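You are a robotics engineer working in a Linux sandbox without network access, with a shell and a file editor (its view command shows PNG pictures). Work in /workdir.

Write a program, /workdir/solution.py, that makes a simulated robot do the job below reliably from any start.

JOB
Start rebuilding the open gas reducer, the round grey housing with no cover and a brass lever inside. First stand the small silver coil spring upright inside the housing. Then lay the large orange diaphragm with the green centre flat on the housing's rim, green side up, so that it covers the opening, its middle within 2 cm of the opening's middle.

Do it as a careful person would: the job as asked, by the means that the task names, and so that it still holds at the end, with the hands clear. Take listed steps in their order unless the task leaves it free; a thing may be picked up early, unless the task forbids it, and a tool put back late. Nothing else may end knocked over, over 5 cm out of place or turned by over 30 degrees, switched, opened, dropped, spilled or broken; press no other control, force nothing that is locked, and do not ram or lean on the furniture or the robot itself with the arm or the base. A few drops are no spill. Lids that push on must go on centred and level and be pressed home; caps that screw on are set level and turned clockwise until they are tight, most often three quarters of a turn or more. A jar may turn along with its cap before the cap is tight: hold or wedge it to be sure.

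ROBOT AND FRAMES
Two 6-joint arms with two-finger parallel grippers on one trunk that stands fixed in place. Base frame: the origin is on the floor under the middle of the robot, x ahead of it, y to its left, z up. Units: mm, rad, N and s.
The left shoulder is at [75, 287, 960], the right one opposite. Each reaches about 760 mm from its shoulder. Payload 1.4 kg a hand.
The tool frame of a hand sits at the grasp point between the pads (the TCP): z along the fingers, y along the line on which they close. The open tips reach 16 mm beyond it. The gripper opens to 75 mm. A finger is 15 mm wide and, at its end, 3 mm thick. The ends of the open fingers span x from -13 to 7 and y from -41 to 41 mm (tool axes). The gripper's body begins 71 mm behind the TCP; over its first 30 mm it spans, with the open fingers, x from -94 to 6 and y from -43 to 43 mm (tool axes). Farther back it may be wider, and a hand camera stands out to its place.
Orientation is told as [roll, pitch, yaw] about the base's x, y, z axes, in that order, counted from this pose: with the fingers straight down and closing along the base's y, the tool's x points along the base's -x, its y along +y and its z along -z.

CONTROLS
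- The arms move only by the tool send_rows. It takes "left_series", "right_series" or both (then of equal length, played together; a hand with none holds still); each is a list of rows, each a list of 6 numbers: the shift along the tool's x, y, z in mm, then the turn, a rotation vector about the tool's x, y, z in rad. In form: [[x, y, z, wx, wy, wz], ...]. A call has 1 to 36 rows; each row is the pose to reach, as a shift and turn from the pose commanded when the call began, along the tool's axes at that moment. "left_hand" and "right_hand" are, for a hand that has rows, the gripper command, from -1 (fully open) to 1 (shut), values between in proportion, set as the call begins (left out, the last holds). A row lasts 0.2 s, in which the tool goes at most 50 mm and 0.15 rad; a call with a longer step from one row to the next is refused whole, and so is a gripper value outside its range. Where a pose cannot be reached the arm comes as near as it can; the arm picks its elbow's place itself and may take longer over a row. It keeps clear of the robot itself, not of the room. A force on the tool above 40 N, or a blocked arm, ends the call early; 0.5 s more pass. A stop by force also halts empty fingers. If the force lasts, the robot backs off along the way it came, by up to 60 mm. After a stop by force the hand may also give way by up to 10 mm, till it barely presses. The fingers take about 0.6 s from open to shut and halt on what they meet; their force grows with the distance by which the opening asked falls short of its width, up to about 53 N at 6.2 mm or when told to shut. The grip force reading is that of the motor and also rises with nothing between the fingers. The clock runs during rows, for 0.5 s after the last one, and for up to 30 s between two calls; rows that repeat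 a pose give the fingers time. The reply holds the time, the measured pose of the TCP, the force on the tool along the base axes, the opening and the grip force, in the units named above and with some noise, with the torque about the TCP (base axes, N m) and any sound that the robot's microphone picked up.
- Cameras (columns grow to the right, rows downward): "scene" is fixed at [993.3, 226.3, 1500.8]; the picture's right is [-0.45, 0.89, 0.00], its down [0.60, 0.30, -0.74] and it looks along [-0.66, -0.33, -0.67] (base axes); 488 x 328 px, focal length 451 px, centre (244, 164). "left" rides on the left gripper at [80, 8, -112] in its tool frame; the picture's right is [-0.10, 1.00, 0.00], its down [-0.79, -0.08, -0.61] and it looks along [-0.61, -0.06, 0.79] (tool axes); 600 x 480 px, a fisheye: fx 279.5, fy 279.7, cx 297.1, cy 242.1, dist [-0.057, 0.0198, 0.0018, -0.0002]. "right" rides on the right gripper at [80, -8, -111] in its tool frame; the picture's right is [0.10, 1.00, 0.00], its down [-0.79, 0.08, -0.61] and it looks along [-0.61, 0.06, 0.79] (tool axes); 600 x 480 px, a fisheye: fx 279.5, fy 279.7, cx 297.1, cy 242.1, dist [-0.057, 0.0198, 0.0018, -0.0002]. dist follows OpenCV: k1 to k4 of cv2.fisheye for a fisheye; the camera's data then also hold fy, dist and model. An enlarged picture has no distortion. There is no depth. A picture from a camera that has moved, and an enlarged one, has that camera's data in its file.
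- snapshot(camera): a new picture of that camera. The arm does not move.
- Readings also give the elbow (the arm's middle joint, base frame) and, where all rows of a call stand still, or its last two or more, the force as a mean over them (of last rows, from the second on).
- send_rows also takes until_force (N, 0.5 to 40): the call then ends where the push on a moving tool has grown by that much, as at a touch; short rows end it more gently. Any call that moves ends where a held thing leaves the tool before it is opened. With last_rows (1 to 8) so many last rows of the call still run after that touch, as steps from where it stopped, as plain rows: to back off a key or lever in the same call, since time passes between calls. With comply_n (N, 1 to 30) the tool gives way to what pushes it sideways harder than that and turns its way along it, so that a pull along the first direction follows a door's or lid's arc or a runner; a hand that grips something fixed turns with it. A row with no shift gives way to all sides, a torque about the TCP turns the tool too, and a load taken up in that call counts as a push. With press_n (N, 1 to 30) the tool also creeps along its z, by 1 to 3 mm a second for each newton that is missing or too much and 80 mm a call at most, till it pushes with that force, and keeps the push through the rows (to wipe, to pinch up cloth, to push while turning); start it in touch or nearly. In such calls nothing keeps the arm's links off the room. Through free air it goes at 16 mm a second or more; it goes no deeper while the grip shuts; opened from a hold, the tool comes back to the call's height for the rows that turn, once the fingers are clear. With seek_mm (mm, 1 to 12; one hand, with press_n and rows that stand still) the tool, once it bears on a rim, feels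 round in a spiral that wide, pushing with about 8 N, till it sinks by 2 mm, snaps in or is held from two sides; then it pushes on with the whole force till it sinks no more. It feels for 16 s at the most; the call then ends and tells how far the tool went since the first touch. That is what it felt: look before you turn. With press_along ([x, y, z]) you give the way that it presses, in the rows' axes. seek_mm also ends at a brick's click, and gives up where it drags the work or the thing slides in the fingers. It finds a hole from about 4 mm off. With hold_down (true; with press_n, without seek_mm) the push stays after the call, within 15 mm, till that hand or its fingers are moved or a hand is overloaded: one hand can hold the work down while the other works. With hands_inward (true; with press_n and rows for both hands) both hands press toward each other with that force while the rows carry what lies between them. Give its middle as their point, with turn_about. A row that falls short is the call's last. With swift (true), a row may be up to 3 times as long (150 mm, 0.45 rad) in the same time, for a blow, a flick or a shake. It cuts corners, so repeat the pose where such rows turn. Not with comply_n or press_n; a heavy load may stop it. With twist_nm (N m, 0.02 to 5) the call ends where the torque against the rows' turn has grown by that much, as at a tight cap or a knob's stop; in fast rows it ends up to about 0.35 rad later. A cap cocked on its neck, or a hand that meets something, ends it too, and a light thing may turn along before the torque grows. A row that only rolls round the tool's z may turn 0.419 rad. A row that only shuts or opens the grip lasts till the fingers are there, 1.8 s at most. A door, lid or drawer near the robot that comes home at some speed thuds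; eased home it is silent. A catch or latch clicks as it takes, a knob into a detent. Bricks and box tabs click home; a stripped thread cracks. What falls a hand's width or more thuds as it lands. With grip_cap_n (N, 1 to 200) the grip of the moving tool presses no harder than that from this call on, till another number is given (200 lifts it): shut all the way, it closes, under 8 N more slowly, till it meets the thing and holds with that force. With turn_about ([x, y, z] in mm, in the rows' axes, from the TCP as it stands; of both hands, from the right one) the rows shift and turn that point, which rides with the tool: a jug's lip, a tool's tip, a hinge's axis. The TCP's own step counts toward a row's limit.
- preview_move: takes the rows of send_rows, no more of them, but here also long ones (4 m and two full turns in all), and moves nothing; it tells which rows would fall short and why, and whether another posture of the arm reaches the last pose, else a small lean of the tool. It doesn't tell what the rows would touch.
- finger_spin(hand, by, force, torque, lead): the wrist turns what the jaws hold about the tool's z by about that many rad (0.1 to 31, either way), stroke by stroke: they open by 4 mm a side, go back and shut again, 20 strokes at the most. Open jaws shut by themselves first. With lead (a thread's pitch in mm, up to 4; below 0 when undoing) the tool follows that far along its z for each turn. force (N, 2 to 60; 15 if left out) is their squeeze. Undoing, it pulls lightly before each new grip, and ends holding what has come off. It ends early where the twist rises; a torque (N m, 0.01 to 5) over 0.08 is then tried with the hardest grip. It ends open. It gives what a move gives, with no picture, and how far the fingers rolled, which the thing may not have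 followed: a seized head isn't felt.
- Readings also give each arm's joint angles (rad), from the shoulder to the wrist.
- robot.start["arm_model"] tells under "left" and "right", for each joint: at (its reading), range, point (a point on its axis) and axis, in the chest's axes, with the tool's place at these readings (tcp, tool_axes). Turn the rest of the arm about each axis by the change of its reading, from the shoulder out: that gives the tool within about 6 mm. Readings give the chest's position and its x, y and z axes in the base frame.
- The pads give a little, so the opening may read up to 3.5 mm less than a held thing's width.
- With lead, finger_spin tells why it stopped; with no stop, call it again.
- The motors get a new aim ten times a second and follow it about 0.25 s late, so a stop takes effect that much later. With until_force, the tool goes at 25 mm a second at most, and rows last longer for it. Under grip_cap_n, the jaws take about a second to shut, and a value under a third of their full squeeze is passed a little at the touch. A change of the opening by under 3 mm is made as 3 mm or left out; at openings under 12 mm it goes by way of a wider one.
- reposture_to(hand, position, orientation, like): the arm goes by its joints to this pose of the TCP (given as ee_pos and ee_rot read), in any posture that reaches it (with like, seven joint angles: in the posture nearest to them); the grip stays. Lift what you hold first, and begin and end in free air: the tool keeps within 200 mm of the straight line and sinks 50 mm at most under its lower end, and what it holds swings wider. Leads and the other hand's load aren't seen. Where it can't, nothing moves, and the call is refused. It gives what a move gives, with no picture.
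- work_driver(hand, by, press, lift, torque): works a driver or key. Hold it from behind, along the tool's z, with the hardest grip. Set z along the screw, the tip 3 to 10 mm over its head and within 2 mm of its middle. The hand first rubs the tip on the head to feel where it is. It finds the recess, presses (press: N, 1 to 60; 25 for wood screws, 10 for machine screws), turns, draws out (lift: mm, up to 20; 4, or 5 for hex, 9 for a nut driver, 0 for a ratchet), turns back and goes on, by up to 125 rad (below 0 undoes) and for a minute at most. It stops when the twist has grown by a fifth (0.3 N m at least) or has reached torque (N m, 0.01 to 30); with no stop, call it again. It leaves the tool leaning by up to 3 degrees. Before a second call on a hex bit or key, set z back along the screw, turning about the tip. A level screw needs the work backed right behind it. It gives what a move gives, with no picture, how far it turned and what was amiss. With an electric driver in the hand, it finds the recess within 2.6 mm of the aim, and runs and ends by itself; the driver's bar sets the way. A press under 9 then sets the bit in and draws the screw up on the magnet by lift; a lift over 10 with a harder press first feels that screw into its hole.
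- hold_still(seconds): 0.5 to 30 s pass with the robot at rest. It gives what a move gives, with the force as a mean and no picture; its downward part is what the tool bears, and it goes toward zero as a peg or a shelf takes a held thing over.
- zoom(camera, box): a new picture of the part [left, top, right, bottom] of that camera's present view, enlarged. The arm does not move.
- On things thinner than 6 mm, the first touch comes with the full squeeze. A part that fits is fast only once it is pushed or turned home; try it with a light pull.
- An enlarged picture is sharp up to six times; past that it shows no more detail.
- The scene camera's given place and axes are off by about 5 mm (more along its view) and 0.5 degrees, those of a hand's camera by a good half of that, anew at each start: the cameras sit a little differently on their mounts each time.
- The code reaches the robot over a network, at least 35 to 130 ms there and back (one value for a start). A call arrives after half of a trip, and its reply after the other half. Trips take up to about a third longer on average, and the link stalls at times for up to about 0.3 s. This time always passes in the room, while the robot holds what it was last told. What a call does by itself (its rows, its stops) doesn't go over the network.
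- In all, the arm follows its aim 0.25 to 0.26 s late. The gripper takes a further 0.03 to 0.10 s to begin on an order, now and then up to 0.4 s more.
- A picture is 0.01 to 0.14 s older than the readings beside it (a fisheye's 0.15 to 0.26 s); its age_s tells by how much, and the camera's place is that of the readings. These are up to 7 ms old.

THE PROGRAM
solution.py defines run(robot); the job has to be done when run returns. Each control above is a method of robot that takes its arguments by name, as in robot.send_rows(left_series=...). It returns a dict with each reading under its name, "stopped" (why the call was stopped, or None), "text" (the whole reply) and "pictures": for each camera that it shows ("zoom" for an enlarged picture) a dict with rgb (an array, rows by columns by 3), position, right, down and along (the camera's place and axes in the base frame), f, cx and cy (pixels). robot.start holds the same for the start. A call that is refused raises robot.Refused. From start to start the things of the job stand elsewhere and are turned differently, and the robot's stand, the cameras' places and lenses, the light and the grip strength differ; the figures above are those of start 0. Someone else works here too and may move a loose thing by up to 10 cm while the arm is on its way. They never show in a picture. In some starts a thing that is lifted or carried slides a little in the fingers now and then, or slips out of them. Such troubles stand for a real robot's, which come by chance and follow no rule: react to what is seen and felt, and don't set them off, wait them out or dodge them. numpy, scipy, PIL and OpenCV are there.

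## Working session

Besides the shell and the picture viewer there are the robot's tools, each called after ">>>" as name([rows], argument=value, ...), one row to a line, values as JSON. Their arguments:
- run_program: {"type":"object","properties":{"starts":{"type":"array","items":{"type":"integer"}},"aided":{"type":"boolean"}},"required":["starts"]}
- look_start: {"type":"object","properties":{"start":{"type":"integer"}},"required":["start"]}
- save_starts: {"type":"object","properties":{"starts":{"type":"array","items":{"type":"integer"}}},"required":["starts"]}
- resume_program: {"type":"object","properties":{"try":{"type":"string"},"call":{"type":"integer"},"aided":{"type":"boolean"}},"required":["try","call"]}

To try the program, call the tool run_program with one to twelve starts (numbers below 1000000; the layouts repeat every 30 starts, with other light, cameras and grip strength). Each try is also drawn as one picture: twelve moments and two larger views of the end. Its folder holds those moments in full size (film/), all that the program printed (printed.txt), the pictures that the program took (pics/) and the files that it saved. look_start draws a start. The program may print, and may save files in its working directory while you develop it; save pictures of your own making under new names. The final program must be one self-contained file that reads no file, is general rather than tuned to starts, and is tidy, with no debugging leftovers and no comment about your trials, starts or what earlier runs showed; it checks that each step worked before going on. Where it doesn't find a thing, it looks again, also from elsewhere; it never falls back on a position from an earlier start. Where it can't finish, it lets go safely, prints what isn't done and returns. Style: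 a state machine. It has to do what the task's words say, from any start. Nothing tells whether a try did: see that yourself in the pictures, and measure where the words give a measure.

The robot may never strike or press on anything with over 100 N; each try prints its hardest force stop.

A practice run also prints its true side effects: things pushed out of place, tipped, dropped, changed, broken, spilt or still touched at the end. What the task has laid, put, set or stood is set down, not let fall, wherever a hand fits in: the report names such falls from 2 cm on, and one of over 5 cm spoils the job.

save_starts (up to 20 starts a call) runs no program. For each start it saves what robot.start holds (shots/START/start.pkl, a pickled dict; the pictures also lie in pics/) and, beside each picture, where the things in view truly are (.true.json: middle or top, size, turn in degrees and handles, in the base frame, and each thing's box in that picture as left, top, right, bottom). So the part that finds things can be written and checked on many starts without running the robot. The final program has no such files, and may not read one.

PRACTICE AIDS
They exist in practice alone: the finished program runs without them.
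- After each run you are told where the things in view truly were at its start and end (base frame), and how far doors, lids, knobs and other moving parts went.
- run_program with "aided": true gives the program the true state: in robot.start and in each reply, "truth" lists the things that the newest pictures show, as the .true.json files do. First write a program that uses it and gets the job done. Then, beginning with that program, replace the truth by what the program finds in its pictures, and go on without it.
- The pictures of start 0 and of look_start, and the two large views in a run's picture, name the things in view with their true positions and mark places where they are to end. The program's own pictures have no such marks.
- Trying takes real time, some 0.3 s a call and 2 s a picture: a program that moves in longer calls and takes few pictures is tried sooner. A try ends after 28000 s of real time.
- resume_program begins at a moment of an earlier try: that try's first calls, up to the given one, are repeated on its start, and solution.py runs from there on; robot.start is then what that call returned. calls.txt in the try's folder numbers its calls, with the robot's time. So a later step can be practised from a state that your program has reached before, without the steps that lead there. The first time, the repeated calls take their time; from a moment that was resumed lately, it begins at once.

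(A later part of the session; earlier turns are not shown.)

```bash
cd /workdir; wc -l src/*.py; cat src/a_head.py src/b_vision.py
```

```text
   53 src/a_head.py
  325 src/b_vision.py
  177 src/c_hand.py
   81 src/d_plan.py
  254 src/e_job.py
   23 src/f_debug.py
  913 total
"""Stand the coil spring in the open gas reducer, then lay the diaphragm on its rim.

The scene camera finds the things roughly. Each grasp and each setting-down is then steered by the
hand's own camera, which fits a model of the thing and compares it with the fingertips, and ends
by touch. Where no single arm reaches both the thing and the housing, one arm first sets the thing
down within reach of the other. Lengths are in mm, angles in rad.
"""
from dataclasses import dataclass

import cv2
import numpy as np
from scipy import ndimage
from scipy.spatial.transform import Rotation

UP = np.array([0.0, 0.0, 1.0])
LEVEL = np.array([1.0, 1.0, 0.0])
BENCH_Z = 800.0

# The spring, about its middle.
SPRING_HALF = 8.5
COIL_RADIUS = 7.9
COIL_TURNS = (0.0, 0.7, 3.5, 4.2)
COIL_HEIGHTS = (-7.85, -7.35, 7.35, 7.85)

# The diaphragm, about the middle of its orange face.
DISC_RADIUS = 69.0
ORANGE_RADIUS = 65.9
DISC_THICKNESS = 3.0
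PLATE_HEIGHT = 2.5
STUD_TOP = 14.0

# The housing, about the middle of its rim, with x along the lever.
RIM_Z = BENCH_Z + 52.6
RIM_CREST = 2.3
FLOOR_DEPTH = 25.6
LEVER_DEPTH = 13.5
BORE_RADIUS = 58.1
RIM_CIRCLES = ((72.0, 0.0), (69.2, RIM_CREST), (66.4, 0.0), (BORE_RADIUS, -6.2), (BORE_RADIUS, -FLOOR_DEPTH))
HOUSING_RODS = (  # The lever, its posts, the ports and the lugs, as (end, end, radius).
    ((-8, 0, -14), (33, 0, -14), 7), ((-8, 0, -22), (33, 0, -22), 7), ((15, -7, -16), (15, 7, -16), 7),
    ((0, 70, -33), (0, 90, -33), 11), ((-70, 0, -20), (-97, 0, -20), 10), ((0, -70, -24), (0, -100, -24), 14),
    *(((x, y, -50), (x, y, -8), 9) for x in (-55, 55) for y in (-55, 55)))

# The arms, and the gripper in its tool frame.
ARM_BASES = {"left": np.array([60.0, 300.0, 960.0]), "right": np.array([60.0, -300.0, 960.0])}
MAX_STRETCH = 497.0
FINGERS_DOWN = np.diag([-1.0, 1.0, -1.0])
FULL_OPENING = 75.0
TIP_CORNERS = np.array([[6.0, 0.0, 15.7], [-5.5, 0.0, 15.2]])
FINGER_EDGES = (  # As (end, end), with y counted from the pad.
    ((6, 0, 14.8), (6, 1.8, -25.2)), ((6, 1.55, 14.8), (6, 2.85, -25.2)), ((6, 0, 15.8), (6, 2.5, 15.8)),
    ((6, 3.05, 14.8), (6, 7.3, -10.2)), ((6, 7.3, -10.2), (6, 11.4, -21.2)),
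    ((6, 0, 14.8), (-5.5, 0.05, 15.1)), ((-5.5, 0.05, 15.1), (-35.5, 1.6, -15.2)))


def unit(v):
    return v / np.linalg.norm(v, axis=-1, keepdims=True)


def turn(rotvec):
    return Rotation.from_rotvec(rotvec).as_matrix()


def angle_between(a, b):
    return float(np.arccos(np.clip(unit(a) @ unit(b), -1, 1)))


def swing_onto(a, b):
    """The shortest turn that takes direction a to direction b."""
    normal = np.cross(a, b)
    return turn(normal * angle_between(a, b) / (np.linalg.norm(normal) + 1e-12))


def ring(radius, height=0.0, count=72):
    a = np.arange(count) * 2 * np.pi / count
    return np.c_[radius * np.cos(a), radius * np.sin(a), np.full(count, height)]


def grid(xs, ys, z):
    return np.array([(x, y, z) for x in xs for y in ys], float)


def around(point, reach, step):
    steps = np.arange(-reach, reach + 1, step)
    return grid(point[0] + steps, point[1] + steps, point[2])


def blur(image, sigma):
    return cv2.GaussianBlur(image, (0, 0), sigma)


def sample(image, pixels):
    """Values of an image at an array of (column, row) pairs; zero outside it."""
    flat = np.clip(pixels, -9, 9999).astype(np.float32).reshape(-1, pixels.shape[-2], 2)
    parts = [cv2.remap(image, flat[i:i + 30000], None, cv2.INTER_LINEAR)
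             for i in range(0, len(flat), 30000)]
    return np.concatenate(parts).reshape(pixels.shape[:-1] + image.shape[2:])


@dataclass
class Found:
    """A thing as seen: its middle, its axis, and how well its model fits (1 is perfect)."""
    middle: np.ndarray
    axis: np.ndarray
    quality: float
    lever: np.ndarray = None


class View:
    """A picture with its camera. `shift` corrects the camera's given place."""

    def __init__(self, picture, shift=0.0):
        self.rgb = np.asarray(picture["rgb"], np.float32)
        self.position = np.asarray(picture["position"], float) + shift
        self.axes = np.array([picture[k] for k in ("right", "down", "along")], float)
        self.focal = np.array([picture["f"], picture.get("fy", picture["f"])])
        self.centre = np.array([picture["cx"], picture["cy"]]) - 0.5
        self.dist = picture.get("dist")
        self.size = np.array(self.rgb.shape[1::-1])

    def project(self, points):
        local = (points - self.position) @ self.axes.T
        if self.dist is None:
            return self.centre + self.focal * local[..., :2] / np.maximum(local[..., 2:], 1.0)
        radial = np.hypot(local[..., :1], local[..., 1:2]) + 1e-9
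        theta = np.arctan2(radial, local[..., 2:])
        bent = theta * np.polyval([*self.dist[::-1], 1.0], theta ** 2)
        return self.centre + self.focal * local[..., :2] * (bent / radial)

    def shows(self, points, margin=0.0):
        pixels = self.project(points)
        return np.all((pixels >= margin) & (pixels <= self.size - 1 - margin), axis=-1)

    def scale(self, point):
        """Pixels per mm at a point."""
        return self.focal[0] / np.linalg.norm(point - self.position)

    def sight_axes(self, point):
        """Two axes across the line of sight to a point, and the line itself."""
        along = unit(point - self.position)
        right = unit(np.cross(self.axes[1], along))
        return np.array([right, np.cross(along, right), along])

    def chroma(self, warm, cool):
        """The log ratio of two colour channels."""
        return np.log((self.rgb[..., warm] + 12) / (self.rgb[..., cool] + 12))


def edge_field(channels, contrast):
    """Edge strength, saturating at `contrast`, as a vector at twice the edge normal's angle."""
    field = 0.0
    for channel in channels:
        smooth = blur(channel, 0.8)
        gx, gy = cv2.Sobel(smooth, -1, 1, 0) / 8, cv2.Sobel(smooth, -1, 0, 1) / 8
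        field = field + np.dstack([gx * gx - gy * gy, 2 * gx * gy])
    strength = np.sqrt(np.linalg.norm(field, axis=2, keepdims=True)) + 1e-6
    return field / (strength * (strength + contrast))


def edge_support(field, curves):
    """How well an edge field runs along each point of the given pixel curves."""
    tangent = np.gradient(curves, axis=-2)
    tx, ty = tangent[..., 0], tangent[..., 1]
    seen = sample(field, curves)
    return (seen[..., 0] * (ty * ty - tx * tx) - seen[..., 1] * 2 * tx * ty) / (tx * tx + ty * ty + 1e-9)


def evolve(score, field, start, spread, blurs, count=300):
    """Cross-entropy search for the best parameters, on ever less blurred versions of a field."""
    rng = np.random.default_rng(0)
    mean, cov = np.array(start, float), np.diag(np.square(spread))
    for sigma in blurs:
        smooth = blur(field, sigma)
        for _ in range(4):
            trials = rng.multivariate_normal(mean, cov, count)
            elite = trials[np.argsort(score(smooth, trials))[-count // 10:]]
            cov = 0.3 * cov + 0.7 * (elite - mean).T @ (elite - mean) / len(elite)
            mean = elite.mean(0)
    return mean, float(score(smooth, mean[None])[0])


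def fit_circles(view, field, circles, weights, middle, axis, slack):
    """Fit coaxial circles to an edge field. `slack` is the doubt across and along the sight, and in tilt."""
    sight = view.sight_axes(middle)
    base = swing_onto(UP, axis)

    def poses(p):
        return middle + p[:, :3] @ sight, turn(np.c_[p[:, 3:], np.zeros(len(p))]) @ base

    def score(smooth, p):
        middles, turns = poses(p)
        points = circles.reshape(-1, 3) @ turns.transpose(0, 2, 1) + middles[:, None]
        support = edge_support(smooth, view.project(points).reshape(len(p), len(circles), -1, 2))
        doubt = np.square(p[:, 2:] / spread[2:]).sum(1)
        return (support * weights).sum((1, 2)) / weights.sum() - 0.0005 * doubt

    spread = np.array(slack)[[0, 0, 1, 2, 2]]
    blurs = np.geomspace(max(0.6 * slack[0] * view.scale(middle), 0.8), 0.6, 6)
    best, quality = evolve(score, field, np.zeros(5), spread, blurs)
    middles, turns = poses(best[None])
    return Found(middles[0], turns[0][:, 2], quality)


def peaks(points, scores, apart, count):
    """The best-scoring points that lie well apart."""
    chosen = []
    scores = scores.copy()
    while len(chosen) < count and len(scores) and scores.max() > 0:
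        chosen.append(points[np.argmax(scores)])
        scores[np.linalg.norm(points - chosen[-1], axis=1) < apart] = 0
    return chosen


def placed(shape, found):
    """A shape's points at the place and tilt of a found thing."""
    return found.middle + shape @ swing_onto(UP, found.axis).T


def find_diaphragm(view, places, slack, axis=UP):
    """Look among `places` for an orange ring round a green centre, and fit the ring's outer edge."""
    warmth = view.chroma(0, 1)
    green = np.concatenate([ring(15, 2, 12), ring(28, 2, 24)])
    orange = ring(57, 0, 36)

    def contrast(inner, outer):
        return np.median(sample(warmth, view.project(outer)), -1) - np.median(sample(warmth, view.project(inner)), -1)

    match = (sample(warmth, view.project(places[:, None] + orange)).mean(1)
             - sample(warmth, view.project(places[:, None] + green)).mean(1))
    field = edge_field([np.log(view.rgb[..., 0] + 12), view.chroma(0, 2)], 0.15)
    edge = ring(ORANGE_RADIUS, 0, 96)[None]
    for place in peaks(places, match - 0.2, 60, 2):
        found = fit_circles(view, field, edge, np.ones(edge.shape[:2]), place, axis, slack)
        found = fit_circles(view, field, edge, np.ones(edge.shape[:2]), found.middle, found.axis, (1.0, 3.0, 0.02))
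        if found.quality > 0.25 and contrast(placed(green, found), placed(orange, found)) > 0.3:
            return found
    return None


def rim_model(view, middle, cover):
    """The housing's circles, and which of their points the rim and a covering diaphragm leave in sight."""
    circles = np.array([ring(r, z) for r, z in RIM_CIRCLES])
    to_eye = view.position - middle - circles
    visible = view.shows(middle + circles, 2)
    for radius, height in RIM_CIRCLES[:-1]:
        rise = height - circles[..., 2:]
        crossing = np.linalg.norm((circles + to_eye * rise / to_eye[..., 2:])[..., :2], axis=-1)
        outside = np.linalg.norm(circles[..., :2], axis=-1) > radius + 0.1
        visible &= (rise[..., 0] <= 0) | (outside == (crossing > radius))
    if cover is not None:
        from_cover = middle + circles - cover.middle
        crossing = from_cover - to_eye * ((from_cover @ cover.axis) / (to_eye @ cover.axis))[..., None]
        visible &= np.linalg.norm(crossing, axis=-1) > DISC_RADIUS + 4
    return circles, visible + 1e-6


def find_lever(view, rim):
    """The direction from the housing's middle to its brass lever, and how much it stands out in colour."""
    brass = view.chroma(0, 2) + view.chroma(1, 2)
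    bar = grid(np.arange(-10, 37, 3), (-4, 0, 4), -LEVER_DEPTH)
    headings = np.arange(0, 2 * np.pi, 0.05)
    bars = bar @ turn(np.outer(headings, UP)).transpose(0, 2, 1)
    match = sample(brass, view.project(placed(bars, rim))).mean(1)
    floor = np.median(sample(brass, view.project(placed(ring(30, -FLOOR_DEPTH), rim))))
    heading = headings[np.argmax(ndimage.uniform_filter1d(match, 5, mode="wrap"))]
    return np.array([np.cos(heading), np.sin(heading), 0.0]), match.max() - floor


def find_housing(view, places, slack, cover=None):
    """Look among `places` for the rim's circles, and fit them. Unless covered, the lever must show too."""
    field = edge_field([np.log(view.rgb.mean(2) + 12)], 0.03)
    if cover is not None:
        outline = view.project(placed(ring(DISC_RADIUS + 1.5, -1), cover)).round().astype(np.int32)
        field[cv2.fillPoly(np.zeros(field.shape[:2], np.uint8), [outline], 1) > 0] = 0
    coarse = blur(field, max(0.4 * slack[0] * view.scale(places.mean(0)), 0.7))
    outline = np.array([ring(r, z, 40) for r, z in RIM_CIRCLES[:4]])
    match = edge_support(coarse, view.project(places[:, None, None] + outline)).mean((1, 2))
    fits = []
    for place in peaks(places, match, 8, 3):
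        rim = fit_circles(view, field, *rim_model(view, place, cover), place, UP, slack)
        rim = fit_circles(view, field, *rim_model(view, rim.middle, cover), rim.middle, rim.axis, (1.5, 4.0, 0.015))
        lever, brass = find_lever(view, rim)
        rim.lever = lever if cover is None else None
        if rim.quality > 0.35 and (cover is not None or brass > 0.25):
            fits.append(rim)
    return max(fits, key=lambda rim: rim.quality, default=None)


def wire_map(view, scale):
    """How much each pixel looks like thin, bright wire: 0 to 1."""
    grey = blur(np.log(view.rgb.mean(2) + 12), max(0.15 * scale, 0.4))
    size = 2 * int(2.0 * scale + 1) + 1
    ridge = cv2.morphologyEx(grey, cv2.MORPH_TOPHAT, cv2.getStructuringElement(cv2.MORPH_ELLIPSE, (size, size)))
    return np.tanh(np.square(ridge / 0.25))


class CoilFit:
    """Fits the spring's helix to a patch of a wire map that faces the camera."""
    SIDE, DENSITY = 72, 2.0

    def __init__(self, view, wires, middle, slack):
        self.middle, self.slack = middle, slack
        self.sight = view.sight_axes(middle)
        self.range = np.linalg.norm(middle - view.position)
        steps = (np.arange(self.SIDE) - self.SIDE / 2) / self.DENSITY
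        plane = middle + steps[None, :, None] * self.sight[0] + steps[:, None, None] * self.sight[1]
        self.patch = sample(blur(wires, 0.15 * view.scale(middle)), view.project(plane))
        self.turns = np.linspace(0, COIL_TURNS[-1], 300)
        self.heights = np.interp(self.turns, COIL_TURNS, COIL_HEIGHTS)

    def draw(self, p, base):
        a = p[5] + 2 * np.pi * self.turns
        coil = np.c_[COIL_RADIUS * np.cos(a), COIL_RADIUS * np.sin(a), self.heights]
        local = coil @ (self.sight @ base @ turn([p[3], p[4], 0])).T + p[:3]
        pixels = local[:, :2] / (1 + local[:, 2:] / self.range) * self.DENSITY + self.SIDE / 2
        pixels = np.clip(pixels, 0, self.SIDE - 2)
        corner = pixels.astype(int)
        fx, fy = (pixels - corner).T
        index = corner[:, 1] * self.SIDE + corner[:, 0]
        image = np.bincount(np.r_[index, index + 1, index + self.SIDE, index + self.SIDE + 1],
                            np.r_[(1 - fx) * (1 - fy), fx * (1 - fy), (1 - fx) * fy, fx * fy], self.SIDE ** 2)
        return np.tanh(4 * blur(image.reshape(self.SIDE, self.SIDE).astype(np.float32), 0.8))

    def solve(self, p, base, sigma, rounds):
        """Refine a pose (shift, tilt, phase); gives it with its correlation to the patch."""
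        def normal(image):
            image = blur(image, sigma).ravel().astype(float)
            image -= image.mean()
            return image / (np.linalg.norm(image) + 1e-9)

        target = normal(self.patch)
        prior = 0.03 / np.array([30, 30, self.slack[1], self.slack[2], self.slack[2], 1e3])

        def misfit(q):
            return np.r_[normal(self.draw(q, base)) - target, q * prior]

        steps = np.diag([0.1, 0.1, 0.5, 0.01, 0.01, 0.05])
        for _ in range(rounds):
            now = misfit(p)
            slope = np.array([misfit(p + step) - now for step in steps])
            p = p - np.linalg.solve(slope @ slope.T + 1e-7 * np.eye(6), slope @ now) @ steps
        return 1 - np.square(misfit(p)).sum() / 2, p

    def best(self, axes):
        starts = []
        for axis in axes:
            base = swing_onto(UP, axis)
            _, rough = self.solve(np.zeros(6), base, 4.0, 3)
            for phase in np.arange(5) * 2 * np.pi / 5:
                starts.append((*self.solve(np.r_[rough[:2], 0, 0, 0, phase], base, 1.5, 4), base))
        starts.sort(key=lambda start: -start[0])
        quality, p, base = max(((*self.solve(p, base, 0.7, 8), base) for _, p, base in starts[:3]),
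                               key=lambda fit: fit[0])
        axis = base @ turn([p[3], p[4], 0])[:, 2]
        return Found(self.middle + p[:3] @ self.sight, axis if axis[2] >= 0 else -axis, quality)


LYING_AXES = ring(1, 0, 12)[:6]


def find_spring(view, places, slack, axis=UP, may_lie=True):
    """Look among `places` for a tangle of bright wire, and fit the helix to it."""
    places = places[view.shows(places, 2)]
    if not len(places):
        return None
    scale = view.scale(places.mean(0))
    wires = wire_map(view, scale)
    tangle = sample(blur(wires, 5 * scale) - blur(wires, 12 * scale), view.project(places[:, None]))[:, 0]
    fits = [CoilFit(view, wires, place, slack) for place in peaks(places, tangle - 0.04, 15, 5)]
    best = None
    for axes in ([axis], LYING_AXES)[:1 + may_lie]:
        for fit in fits:
            found = fit.best(axes)
            if found.quality > (best.quality if best else 0.55):
                best = found
            if best and best.quality > 0.85:
                return best
    return best
```

```bash
cd /workdir; cat src/c_hand.py src/d_plan.py
```

```text
class Interrupted(Exception):
    """A move ended early: the hand met something, or lost what it held."""


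def finger_edges(opening, count):
    edges = np.array([np.linspace(a, b, count) for a, b in FINGER_EDGES]) + [0, opening / 2, 0]
    return np.concatenate([edges, edges * [1, -1, 1]])


def hand_outline(opening):
    """Points on the fingers, the gripper's body and the camera, in the tool frame."""
    backs = [np.linspace(a, b, 5) + [0, opening / 2, 0] for a, b in (
        ((6, 11, -21), (6, 26, -55)), ((-5.5, 3, 15), (-35, 11, -15)), ((-35, 11, -15), (-75, 20, -55)))]
    fingers = np.concatenate(backs)
    body = grid(np.linspace(-94, 6, 4), np.linspace(-43, 43, 4), -71)
    camera = grid((70, 95), (-20, 0, 20), -100)
    return np.concatenate([finger_edges(opening, 4).reshape(-1, 3), fingers, fingers * [1, -1, 1], body, camera])


class Hand:
    """One arm with its gripper and camera.

    `position` and `axes` are the readings as corrected by what the camera has seen of things that
    stand level at a known height. `aim` and `aim_axes` are the uncorrected pose last commanded.
    """

    def __init__(self, robot, side):
        self.robot, self.side, self.base = robot, side, ARM_BASES[side]
        self.skew, self.lift = np.eye(3), np.zeros(3)
        self.read(robot.start)
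        self.aim, self.aim_axes = self.read_position, self.read_axes
        self.lens = robot.start["pictures"][side]
        view = View(self.lens)
        self.mount = (view.position - self.read_position) @ self.read_axes
        self.mount_axes = view.axes @ self.read_axes
        self.mount_known = False

    def read(self, reply):
        self.read_position = np.array(reply[f"{self.side}_ee_pos"])
        self.read_axes = Rotation.from_euler("xyz", reply[f"{self.side}_ee_rot"]).as_matrix() @ FINGERS_DOWN
        self.opening = reply[f"{self.side}_width"]

    @property
    def position(self):
        return self.read_position + self.lift

    @property
    def axes(self):
        return self.read_axes @ self.skew

    @property
    def lag(self):
        return self.read_position - self.aim

    def facing(self, point, lean, swing=0.0):
        """Tool axes with the fingers leaning away from the arm's base by `lean`, turned aside by `swing`."""
        out = point - self.base
        return turn(UP * (np.arctan2(out[1], out[0]) + swing)) @ turn([0, -lean, 0]) @ FINGERS_DOWN

    def reaches(self, position, axes, spare=0.0):
        axes = axes @ self.skew.T
        roll_joint = position - self.lift - axes @ [43.2, 0, 166.6]
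        out = unit((roll_joint - self.base) * LEVEL)
        across = np.cross(UP, out)
        wrist = roll_joint - 74 * unit(axes[:, 2] - across * (axes[:, 2] @ across))
        stretch = np.linalg.norm(wrist - self.base - 20 * out)
        return 200 < stretch < MAX_STRETCH + spare and axes[:, 1] @ across > -0.3

    def send(self, poses, opening=None, rest=1, **options):
        """Command a list of uncorrected (position, axes), then rest for some rows."""
        poses = poses + poses[-1:] * rest
        if opening is not None:
            options[f"{self.side}_hand"] = float(np.clip(1 - 2 * opening / FULL_OPENING, -1, 1))
        for first in range(0, len(poses), 36):
            part = poses[first:first + 36]
            rows = [np.r_[(position - self.aim) @ self.aim_axes,
                          Rotation.from_matrix(self.aim_axes.T @ axes).as_rotvec()].tolist()
                    for position, axes in part]
            reply = self.robot.send_rows(**{f"{self.side}_series": rows}, **options)
            self.read(reply)
            self.aim, self.aim_axes = part[-1]
            if reply["stopped"] or np.linalg.norm(self.lag) > 40:
                self.aim, self.aim_axes = self.read_position, self.read_axes
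                raise Interrupted(reply["stopped"] or "the arm fell short")

    def follow(self, poses, step=25.0, **options):
        """Move through corrected (position, axes) poses, in even rows."""
        position, axes = self.aim, self.aim_axes
        rows = []
        for goal, goal_axes in poses:
            shift = goal - self.lift - position
            twist = Rotation.from_matrix(axes.T @ goal_axes @ self.skew.T).as_rotvec()
            count = int(max(np.linalg.norm(shift) / step, np.linalg.norm(twist) / (0.004 * step))) + 1
            rows += [(position + shift * k / count, axes @ turn(twist * k / count)) for k in range(1, count + 1)]
            position, axes = rows[-1]
        self.send(rows, **options)

    def go(self, position, axes=None, **options):
        self.follow([(position, self.aim_axes @ self.skew if axes is None else axes)], **options)

    def nudge(self, shift, **options):
        """Shift the commanded pose."""
        self.go(self.aim + self.lift + shift, step=10.0, **options)

    def settle(self, position, axes=None, tolerance=1.0):
        """Go to a pose, and take up what the soft joints leave over."""
        self.go(position - self.lag, axes, step=10.0)
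        for _ in range(5):
            error = position - self.position
            if np.abs(error).max() < tolerance:
                break
            self.nudge(0.9 * error)

    def lower(self, position, touch):
        """Sink straight to a place in short steps. With `touch`, go on until the hand bears on something."""
        stalled = 0
        for _ in range(30):
            error = position - self.position
            if not touch and error[2] > -0.8:
                return
            drop = np.clip(-0.7 * error[2], 3.5 if touch else 1.0, 10.0)
            height = self.position[2]
            self.nudge(np.clip(0.7 * error, -3, 3) * LEVEL * (not stalled) - drop * UP)
            stalled = stalled + 1 if height - self.position[2] < 0.3 * drop else 0
            near = self.position[2] - position[2] < 4
            if stalled >= 2 and self.lag[2] > (9 if near else 20):
                self.nudge(UP * (self.lag[2] - 4))
                return
            if self.position[2] < position[2] - 15:
                break
        raise Interrupted("nothing to touch where it was expected")

    def grip(self, opening, force=200):
        self.send([(self.aim, self.aim_axes)], opening, rest=5, grip_cap_n=force)

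    def view_of(self, picture):
        view = View(picture)
        view.position, view.axes = self.position + self.axes @ self.mount, self.mount_axes @ self.axes.T
        return view

    def look(self):
        return self.view_of(self.robot.snapshot(camera=self.side)["pictures"][self.side])

    def close_up(self, point, radius):
        return self.view_of(enlarge(self.robot, self.side, self.view_of(self.lens), point, radius))

    def calibrate(self):
        """Find where the camera sits on its mount, from the outline of the open fingers."""
        view = self.close_up(self.position, 58)
        edges = finger_edges(self.opening, 12)

        def score(field, shifts):
            points = self.position + (edges - shifts[:, None, None]) @ self.axes.T
            return edge_support(field, view.project(points)).mean((1, 2))

        field = edge_field([np.log(view.rgb.mean(2) + 12)], 0.03)
        shift, quality = evolve(score, field, np.zeros(3), (4, 3, 4), np.geomspace(9, 0.6, 8))
        log(self.side, "mount", shift, quality)
        if quality > 0.33:
            self.mount, self.mount_known = self.mount + shift, True

    def align(self, found, height):
        """Correct the readings by a thing that stands level with its middle at this height; gives it anew."""
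        level = swing_onto(found.axis, UP)
        middle = self.position + level @ (found.middle - self.position)
        self.skew = self.read_axes.T @ level @ self.axes
        self.lift = self.lift + UP * (height - middle[2])
        return Found(middle * LEVEL + UP * height, UP, found.quality, found.lever)


def enlarge(robot, camera, view, point, radius):
    """An enlarged picture that shows `radius` mm all round a point."""
    half = int(np.clip(radius * view.scale(point), 25, view.size.min() // 2))
    u, v = np.clip(view.project(point), half, view.size - half).astype(int).tolist()
    return robot.zoom(camera=camera, box=[u - half, v - half, u + half, v + half])["pictures"]["zoom"]


@dataclass
class Part:
    """A thing to be moved, and how it is held."""
    name: str
    foot: float          # From its middle down to what it stands on.
    tip_height: float    # From its middle up to the fingertips that hold it.
    top: float           # From its middle up to its top.
    radius: float
    opening: float       # Of the fingers, before the grasp.
    widths: tuple        # Of the fingers, while they hold it.
    force: float

    def outline(self):
        return np.concatenate([ring(self.radius, -self.foot, 24), ring(min(self.radius, 8.5), self.top, 8)])


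SPRING = Part("spring", SPRING_HALF, -4.5, SPRING_HALF, SPRING_HALF, 34.0, (11.0, 21.0), 20.0)
DIAPHRAGM = Part("diaphragm", DISC_THICKNESS, PLATE_HEIGHT, STUD_TOP, DISC_RADIUS, 30.0, (3.0, 14.0), 40.0)
LEANS = np.radians(np.arange(10, 47, 2))
SAFE_TIP_Z = RIM_Z + 28


def block_distance(radial, height, radii, heights):
    """The distance to a ring of rectangular section; negative inside."""
    gaps = np.stack([np.maximum(radii[0] - radial, radial - radii[1]),
                     np.maximum(heights[0] - height, height - heights[1])])
    return np.linalg.norm(np.maximum(gaps, 0), axis=0) + np.minimum(gaps.max(0), 0)


def clearance(points, rim, others=()):
    """The least distance from the points to the housing's wall and fittings and to (part, found) pairs."""
    local = (points - rim.middle) @ np.c_[rim.lever, np.cross(UP, rim.lever), UP]
    radial = np.linalg.norm(local[..., :2], axis=-1)
    gaps = [block_distance(radial, local[..., 2], (BORE_RADIUS, 73), (-60, RIM_CREST))]
    for a, b, radius in HOUSING_RODS:
        rod = np.subtract(b, a)
        share = np.clip((local - a) @ rod / (rod @ rod), 0, 1)
        gaps.append(np.linalg.norm(local - a - share[..., None] * rod, axis=-1) - radius)
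    for part, found in others:
        height = (points - found.middle) @ found.axis
        radial = np.linalg.norm(points - found.middle - height[..., None] * found.axis, axis=-1)
        gaps.append(block_distance(radial, height, (-99, part.radius), (-part.foot, min(part.top, 6.0))))
        gaps.append(block_distance(radial, height, (-99, 8.5), (-part.foot, part.top)))
    return np.min(gaps, axis=0).min(-1)


def tip_drop(axes, up=UP):
    """How far the fingers' lowest corner lies below the TCP."""
    return -(TIP_CORNERS @ axes.T @ up).min()


def grasp_position(part, middle, axes, up=UP):
    """Where the TCP has to be for the pads' ends to close on a part."""
    nip = axes @ [-0.5, 0, 15]
    return middle - (nip - up * (nip @ up)) + up * (part.tip_height + tip_drop(axes, up))


def least_lean(hand, part, middle, rise, swing=0.0):
    """The least lean with which a hand can hold a part at a place and raise it from there."""
    for lean in LEANS:
        axes = hand.facing(middle, lean, swing)
        if hand.reaches(grasp_position(part, middle, axes) + rise * UP, axes):
            return lean
    return np.inf


def skim(start, goal, shape, rim, others, margin):
    """Waypoints from start to goal, as low as lets `shape` (points about the TCP) pass with a margin."""
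    count = int(np.linalg.norm((goal - start) * LEVEL) / 12) + 2
    path = np.linspace(start * LEVEL, goal * LEVEL, count)
    heights = np.arange(min(start[2], goal[2]), RIM_Z + 90, 3.0)
    free = clearance(path[:, None, None] + heights[:, None, None] * UP + shape, rim, others) >= margin
    free &= heights + shape[:, 2].min() >= BENCH_Z + margin
    from_above = np.cumprod(free[:, ::-1], axis=1).sum(1)
    lowest = heights[-np.maximum(from_above, 1)]
    lowest[-1] = max(lowest[-1], goal[2])
    apart = np.abs(np.arange(count)[:, None] - np.arange(count))
    path[:, 2] = (lowest - 9.0 * np.maximum(apart - 1, 0)).max(1)
    return path
```

```bash
cd /workdir; cat src/e_job.py src/f_debug.py; cat build.sh; cat dev.py lib.py
```

```text
class Job:
    """The state machine: each state is a method that gives the name of the next one."""

    def __init__(self, robot):
        self.robot = robot
        self.hands = [Hand(robot, side) for side in ARM_BASES]
        self.hand = self.hands[0]
        self.part = SPRING
        self.rim = None
        self.seen = {}
        self.relay = None
        self.lean = 0.0
        self.held = None

    def run(self):
        state = "survey"
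        for _ in range(80):
            log("STATE", state, self.part.name, self.hand.side)
            try:
                state = getattr(self, state)()
            except Interrupted as stop:
                print(f"Interrupted in {state}: {stop}")
                state = "finish"
            if state is None:
                return

    @property
    def found(self):
        return self.seen[self.part.name]

    def others(self):
        return [(part, self.seen[part.name]) for part in (SPRING, DIAPHRAGM)
                if part is not self.part and self.seen.get(part.name)]

    def park(self, hand):
        spot = hand.base + [240, 30 * np.sign(hand.base[1]), 50]
        if np.linalg.norm(hand.position - spot) > 30:
            hand.go(spot, hand.facing(spot, 0.1), step=40.0, opening=FULL_OPENING)

    def survey(self):
        scene = View(self.robot.start["pictures"]["scene"])
        self.rim = find_housing(scene, grid(np.arange(280, 720, 4), np.arange(-450, 450, 4), RIM_Z), (3, 6, 0.005))
        self.seen["diaphragm"] = find_diaphragm(
            scene, grid(np.arange(280, 720, 6), np.arange(-450, 450, 6), BENCH_Z + DISC_THICKNESS), (4, 8, 0.01))
        unseen = grid(np.arange(300, 680, 3), np.arange(-450, 400, 3), BENCH_Z + SPRING_HALF)
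        unseen = unseen[scene.shows(unseen, 3)]
        likely = (self.rim.middle + self.seen["diaphragm"].middle) / 2
        while len(unseen):
            point = unseen[np.argmin(np.linalg.norm(unseen - likely, axis=1))]
            view = View(enlarge(self.robot, "scene", scene, point, 115))
            self.seen["spring"] = find_spring(view, unseen, (3, 5, 0.02))
            if self.seen["spring"]:
                break
            unseen = unseen[~view.shows(unseen, 20) & (np.linalg.norm(unseen - point, axis=1) > 40)]
        log("rim", self.rim, self.seen)
        self.rim = Found(self.rim.middle * LEVEL + RIM_Z * UP, UP, 1, self.rim.lever)
        for part in (SPRING, DIAPHRAGM):
            self.seen[part.name] = Found(self.seen[part.name].middle * LEVEL + (BENCH_Z + part.foot) * UP, UP, 1)
        for hand in self.hands:
            self.park(hand)
            hand.calibrate()
        return "plan"

    def destination(self):
        """Roughly where the part's middle is to be set down."""
        if self.relay is not None:
            return self.relay
        return self.rim.middle + UP * (RIM_CREST + self.part.foot)

    def plan(self):
        part, start = self.part, self.found.middle
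        self.relay = None
        goal = self.destination()
        options = []
        for hand, other in (self.hands, self.hands[::-1]):
            pick = least_lean(hand, part, start, 30)
            options.append((max(pick, least_lean(hand, part, goal, 25)), hand, None))
            away = (start - goal) * LEVEL
            for distance in np.arange(part.radius + 122, np.linalg.norm(away) - 30, 10):
                spot = goal * LEVEL + unit(away) * distance + UP * (BENCH_Z + part.foot)
                if clearance(spot + part.outline(), self.rim, self.others()) < 10:
                    continue
                leans = (pick, least_lean(hand, part, spot, 30),
                         least_lean(other, part, spot, 30), least_lean(other, part, goal, 25))
                options.append((max(leans) + 0.3, hand, spot))
        cost, hand, self.relay = min(options, key=lambda option: option[0])
        log("plan", hand.side, np.degrees(cost), self.relay)
        if hand is not self.hand:
            self.park(self.hand)
        self.hand = hand
        return "approach"

    def grasp_axes(self):
        """Tool axes that reach both the part and its destination, and keep the hand clear."""
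        hand, part, found = self.hand, self.part, self.found
        at_goal = least_lean(hand, part, self.destination(), 25)
        options = []
        for swing in np.radians(np.arange(-90, 91, 15)):
            lean = min(max(at_goal, least_lean(hand, part, found.middle, 30, swing)), LEANS[-1])
            axes = hand.facing(found.middle, lean, swing)
            position = grasp_position(part, found.middle, axes)
            room = clearance(position + hand_outline(part.opening) @ axes.T, self.rim, self.others())
            cost = lean + 0.2 * abs(swing) + 0.1 * max(12 - room, 0) + 2 * (not hand.reaches(position, axes, 8))
            options.append((cost, lean, axes))
        _, self.lean, axes = min(options, key=lambda option: option[0])
        return axes

    def sight(self, expected, reach, slack):
        """Look for the part near where it is expected, with the hand's camera."""
        hand = self.hand
        if self.part is DIAPHRAGM:
            return find_diaphragm(hand.look(), around(expected.middle, reach, 5), slack, expected.axis)
        view = hand.look() if reach > 40 else hand.close_up(expected.middle, 20 + reach / 2)
        return find_spring(view, around(expected.middle, reach, 2), slack, expected.axis)

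    def approach(self):
        hand, part = self.hand, self.part
        axes = self.grasp_axes()
        hover = grasp_position(part, self.found.middle, axes) * LEVEL + UP * (SAFE_TIP_Z + tip_drop(axes))
        hover -= 25 * unit((hover - hand.base) * LEVEL)
        hand.go(hover, axes, step=35.0, opening=part.opening, rest=2)
        for gap, reach in ((40, 150), (20, 30), (20, 20)):
            found = self.sight(self.found, reach, (6, 15, 0.1))
            if found is None and reach < 100:
                found = self.sight(self.found, 150, (6, 15, 0.1))
            log("sight", found)
            if found is None:
                return "finish"
            found = hand.align(found, BENCH_Z + part.foot)
            moved = np.linalg.norm(found.middle - self.found.middle)
            self.seen[part.name] = found
            log("aligned", found.middle, moved, hand.lift, np.degrees(Rotation.from_matrix(hand.skew).as_rotvec()))
            if moved > 30:
                hand.go(hand.position * LEVEL + UP * hover[2])
                return "plan"
            if reach > 20:
                axes = self.grasp_axes()
                hand.settle(grasp_position(part, found.middle, axes) + gap * UP, axes, 3.0)
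        return "grasp"

    def grasp(self):
        hand, part = self.hand, self.part
        target = grasp_position(part, self.found.middle, hand.axes)
        hand.lower(target, touch=part is DIAPHRAGM)
        found = self.sight(self.found, 10, (2, 5, 0.03))
        log("lean", np.degrees(self.lean), "down", hand.position - target, "seen", found and grasp_position(part, found.middle, hand.axes) - hand.position)
        hand.grip(0, part.force)
        log("width", hand.opening)
        local = (self.found.middle - hand.position) @ hand.axes
        hand.go(hand.position + 20 * UP, step=5.0, rest=2)
        found = self.sight(Found(hand.position + hand.axes @ local, UP, 1), 10, (3, 6, 0.1))
        log("width", hand.opening, "held", found, found and (found.middle - hand.position) @ hand.axes - local)
        if found is None or not part.widths[0] < hand.opening < part.widths[1]:
            return "finish"
        self.hold(found)
        return "carry"

    def hold(self, found):
        hand = self.hand
        self.held = Found((found.middle - hand.position) @ hand.axes, found.axis @ hand.axes, found.quality)

    def in_hand(self):
        hand = self.hand
        return Found(hand.position + hand.axes @ self.held.middle, hand.axes @ self.held.axis, 1)

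    def levelled(self, axes):
        return swing_onto(axes @ self.held.axis, UP) @ axes

    def setting_pose(self):
        """Where the part's middle is to go, and the tool axes for it."""
        hand, part = self.hand, self.part
        goal = self.destination()
        if part is DIAPHRAGM or self.relay is not None:
            return goal, self.levelled(hand.facing(goal, self.lean))
        options = []
        out = unit((goal - hand.base) * LEVEL)
        for offset in np.concatenate([ring(r, -FLOOR_DEPTH + part.foot, 24) for r in (26, 32)]):
            spot = self.rim.middle + offset
            for swing in (-0.3, 0.0, 0.3):
                axes = self.levelled(hand.facing(spot, self.lean, swing))
                position = spot - axes @ self.held.middle
                points = np.concatenate([position + hand_outline(28) @ axes.T, spot + part.outline()])
                cost = (-min(clearance(points, self.rim), 13) + 3 * abs(swing) + 0.2 * max(-5 - offset @ out, 0)
                        + 0.02 * abs(offset @ out) + 8 * (not hand.reaches(position + 45 * UP, axes, 3)))
                options.append((cost, spot, axes))
        log("spot cost", min(o[0] for o in options))
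        return min(options, key=lambda option: option[0])[1:]

    def carry(self):
        hand, part = self.hand, self.part
        goal, axes = self.setting_pose()
        above = (goal if self.relay is not None else goal * LEVEL + self.destination()[2] * UP) + 18 * UP
        end = above - axes @ self.held.middle
        shapes = [np.concatenate([hand_outline(hand.opening) @ a.T, a @ self.held.middle + part.outline()])
                  for a in (hand.axes, axes)]
        path = skim(hand.position, end, np.concatenate(shapes), self.rim, self.others(), 14)
        twist = Rotation.from_matrix(hand.axes.T @ axes).as_rotvec()
        hand.follow([(point + 4 * UP, hand.axes @ turn(twist * share))
                     for point, share in zip(path, np.linspace(0, 1, len(path)))], step=20.0, rest=2)
        self.goal, self.goal_axes = goal, axes
        return "set_down"

    def set_down(self):
        hand, part = self.hand, self.part
        if self.relay is None:
            for gap in (18, 12, None):
                found = self.sight(self.in_hand(), 10, (3, 6, 0.1))
                if found is None:
                    return "finish"
                self.hold(found)
                rim = find_housing(hand.look(), around(self.rim.middle, 28, 3), (4, 10, 0.04),
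                                   found if part is DIAPHRAGM else None)
                log("held", self.held, "rim", rim)
                if rim is None:
                    return "finish"
                rim.lever = self.rim.lever if rim.lever is None else rim.lever
                offset = self.goal - self.rim.middle
                self.rim = hand.align(rim, RIM_Z)
                log("aligned", self.rim.middle, hand.lift, np.degrees(Rotation.from_matrix(hand.skew).as_rotvec()))
                self.goal = self.rim.middle + offset
                if gap == 18:
                    self.goal, self.goal_axes = self.setting_pose()
                if gap:
                    height = (self.destination() + gap * UP) if gap == 18 or part is DIAPHRAGM else self.goal + 14 * UP
                    hand.settle(self.goal * LEVEL + height * UP - self.goal_axes @ self.held.middle, self.goal_axes, 1.5)
        target = self.goal - hand.axes @ self.held.middle
        hand.lower(target, touch=True)
        log("down", hand.position - target, hand.opening)
        expected = self.in_hand()
        hand.grip(hand.opening + 12)
        hand.go(hand.position + 45 * UP, step=8.0, rest=2)
        found = self.sight(expected, 20, (3, 6, 0.1))
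        log("placed", found, found and found.middle - self.goal)
        if found is None:
            return "finish"
        self.seen[part.name] = found
        if self.relay is not None:
            self.seen[part.name] = hand.align(found, BENCH_Z + part.foot)
            return "plan"
        if part is DIAPHRAGM:
            return "finish"
        hand.go(hand.position + 20 * UP - 40 * unit((hand.position - hand.base) * LEVEL))
        self.part = DIAPHRAGM
        return "plan"

    def finish(self):
        self.park(self.hand)
        return None


def run(robot):
    Job(robot).run()


np.set_printoptions(precision=2, suppress=True, linewidth=200)
_LOG = []


def log(*args):
    with open("log.txt", "a") as f:
        print(*[round(float(a), 2) if isinstance(a, (float, np.floating)) else a for a in args], file=f)


Found.__repr__ = lambda s: f"<{s.middle} ax{s.axis} q{s.quality:.2f}>"
_send = Hand.send


def _logged_send(self, poses, opening=None, rest=1, **options):
    try:
        _send(self, poses, opening, rest, **options)
    finally:
        log("   .", self.side[0], len(poses), self.read_position, "lag", self.lag, "w", self.opening)


Hand.send = _logged_send
cd /workdir; cat src/*.py > solution.py; python3 -m py_compile solution.py
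import numpy as np, json, cv2, glob, pickle
from scipy.spatial.transform import Rotation as Rot
from scipy import ndimage as ndi, optimize as opt
np.set_printoptions(precision=2,suppress=True,linewidth=160)
def load(f):
    c=json.load(open(f.replace('.png','.json')))
    c={k:(np.array(v) if isinstance(v,list) else v) for k,v in c.items()}
    c['rgb']=cv2.imread(f)[...,::-1].copy();return c
def proj(c,P):
    d=np.asarray(P)-c['position']
    x,y,z=d@c['right'],d@c['down'],d@c['along']
    if 'dist' in c:
        r=np.hypot(x,y)+1e-9;t=np.arctan2(r,z);k=c['dist'];td=t*(1+k[0]*t**2+k[1]*t**4+k[2]*t**6+k[3]*t**8)
        return np.stack([c['cx']+c['f']*td*x/r,c['cy']+c['fy']*td*y/r],-1)
    return np.stack([c['cx']+c['f']*x/z,c['cy']+c['f']*y/z],-1)
def dataset(pat='runs/007_*'):
    out=[]
    for f in sorted(glob.glob(pat+'/data.pkl')):
        for d in pickle.load(open(f,'rb')):
            d['run']=f.split('/')[1];out.append(d)
    return out
def sheet(ims,n,w=400,out='pics/m.png'):
    ims=[cv2.resize(i,(w,int(i.shape[0]*w/i.shape[1])),interpolation=cv2.INTER_AREA if i.shape[1]>w else cv2.INTER_CUBIC) for i in ims]
    h=max(i.shape[0] for i in ims);S=np.zeros((h*((len(ims)+n-1)//n),w*n,3),np.uint8)
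    for k,i in enumerate(ims):
        if i.ndim==2:i=np.repeat(i[...,None],3,2)
        S[h*(k//n):h*(k//n)+i.shape[0],w*(k%n):w*(k%n+1)]=i
    cv2.imwrite(out,S[...,::-1])
from dev import *
for _f in sorted(glob.glob('/workdir/src/*.py')): exec(compile(open(_f).read(),_f,'exec'))
import time
def tp(d,n):
    t=d['truth'][n];return np.array(t.get('centre',t.get('top')))
def around(p,r,s): 
    a=np.arange(-r,r+.1,s);return grid(a+p[0],a+p[1],p[2])
def tilt2(a): return np.degrees([-a[1],a[0]])
```

View /workdir/runs/008_start13/film.png

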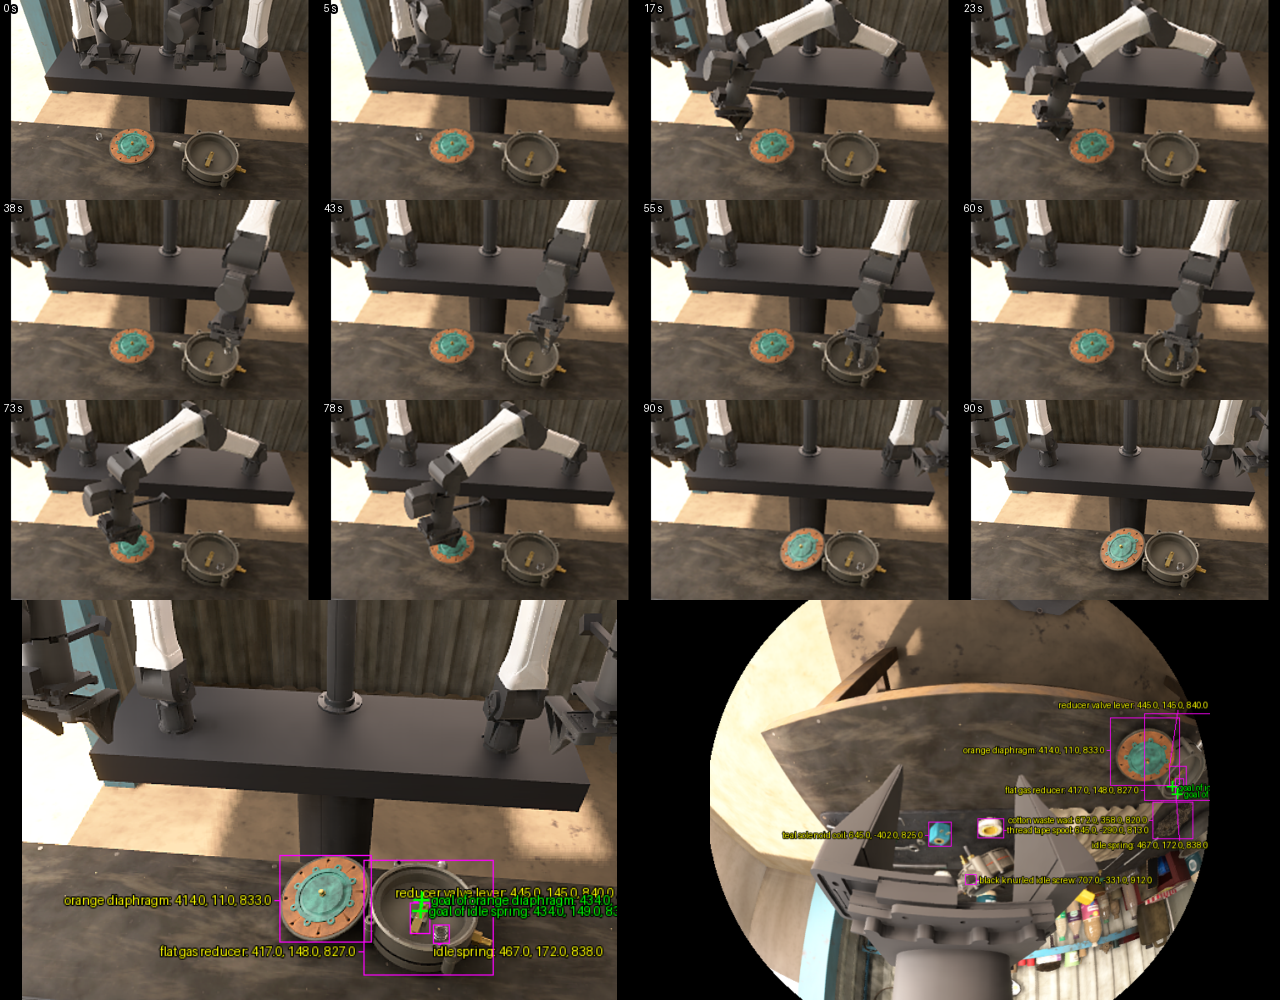

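```bash
cd /workdir; ls runs/008_start13/pics runs/008_start13/film runs/008_start13; cat mont.py
```

```text
runs/008_start13:
calls.txt
film
film.png
log.txt
pics
printed.txt
solution.py

runs/008_start13/film:
00_0s.png
01_5s.png
02_17s.png
03_23s.png
04_38s.png
05_43s.png
06_55s.png
07_60s.png
08_73s.png
09_78s.png
10_90s.png
11_90s.png

runs/008_start13/pics:
000_left.json
000_left.png
000_right.json
000_right.png
000_scene.json
000_scene.png
001_zoom.json
001_zoom.png
002_zoom.json
002_zoom.png
003_zoom.json
003_zoom.png
006_zoom.json
006_zoom.png
009_zoom.json
009_zoom.png
011_left.json
011_left.png
014_zoom.json
014_zoom.png
016_zoom.json
016_zoom.png
021_zoom.json
021_zoom.png
025_zoom.json
025_zoom.png
028_zoom.json
028_zoom.png
029_left.json
029_left.png
034_zoom.json
034_zoom.png
035_left.json
035_left.png
039_zoom.json
039_zoom.png
040_left.json
040_left.png
052_zoom.json
052_zoom.png
056_left.json
056_left.png
058_left.json
058_left.png
061_left.json
061_left.png
068_left.json
068_left.png
072_left.json
072_left.png
import sys
from PIL import Image, ImageDraw
out=sys.argv[1]; n=int(sys.argv[2]); sc=float(sys.argv[3]); fs=sys.argv[4:]
ims=[Image.open(f).convert('RGB') for f in fs]
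ims=[i.resize((int(i.width*sc),int(i.height*sc)),Image.LANCZOS) for i in ims]
w=max(i.width for i in ims);h=max(i.height for i in ims)
im=Image.new('RGB',(w*n,h*((len(ims)+n-1)//n)))
d=ImageDraw.Draw(im)
for k,i in enumerate(ims):
    im.paste(i,(w*(k%n),h*(k//n)))
    d.text((w*(k%n)+3,h*(k//n)+3),fs[k].replace('runs/','').replace('/pics','')[-40:],fill=(255,255,0))
im.save(out)
```

```bash
cd /workdir; P=runs/008_start13/pics; python3 mont.py pics/m.png 3 0.8 $P/021_zoom.png $P/025_zoom.png $P/028_zoom.png $P/034_zoom.png $P/039_zoom.png $P/052_zoom.png $P/061_left.png $P/068_left.png $P/072_left.png
```

```text
(no output)
```

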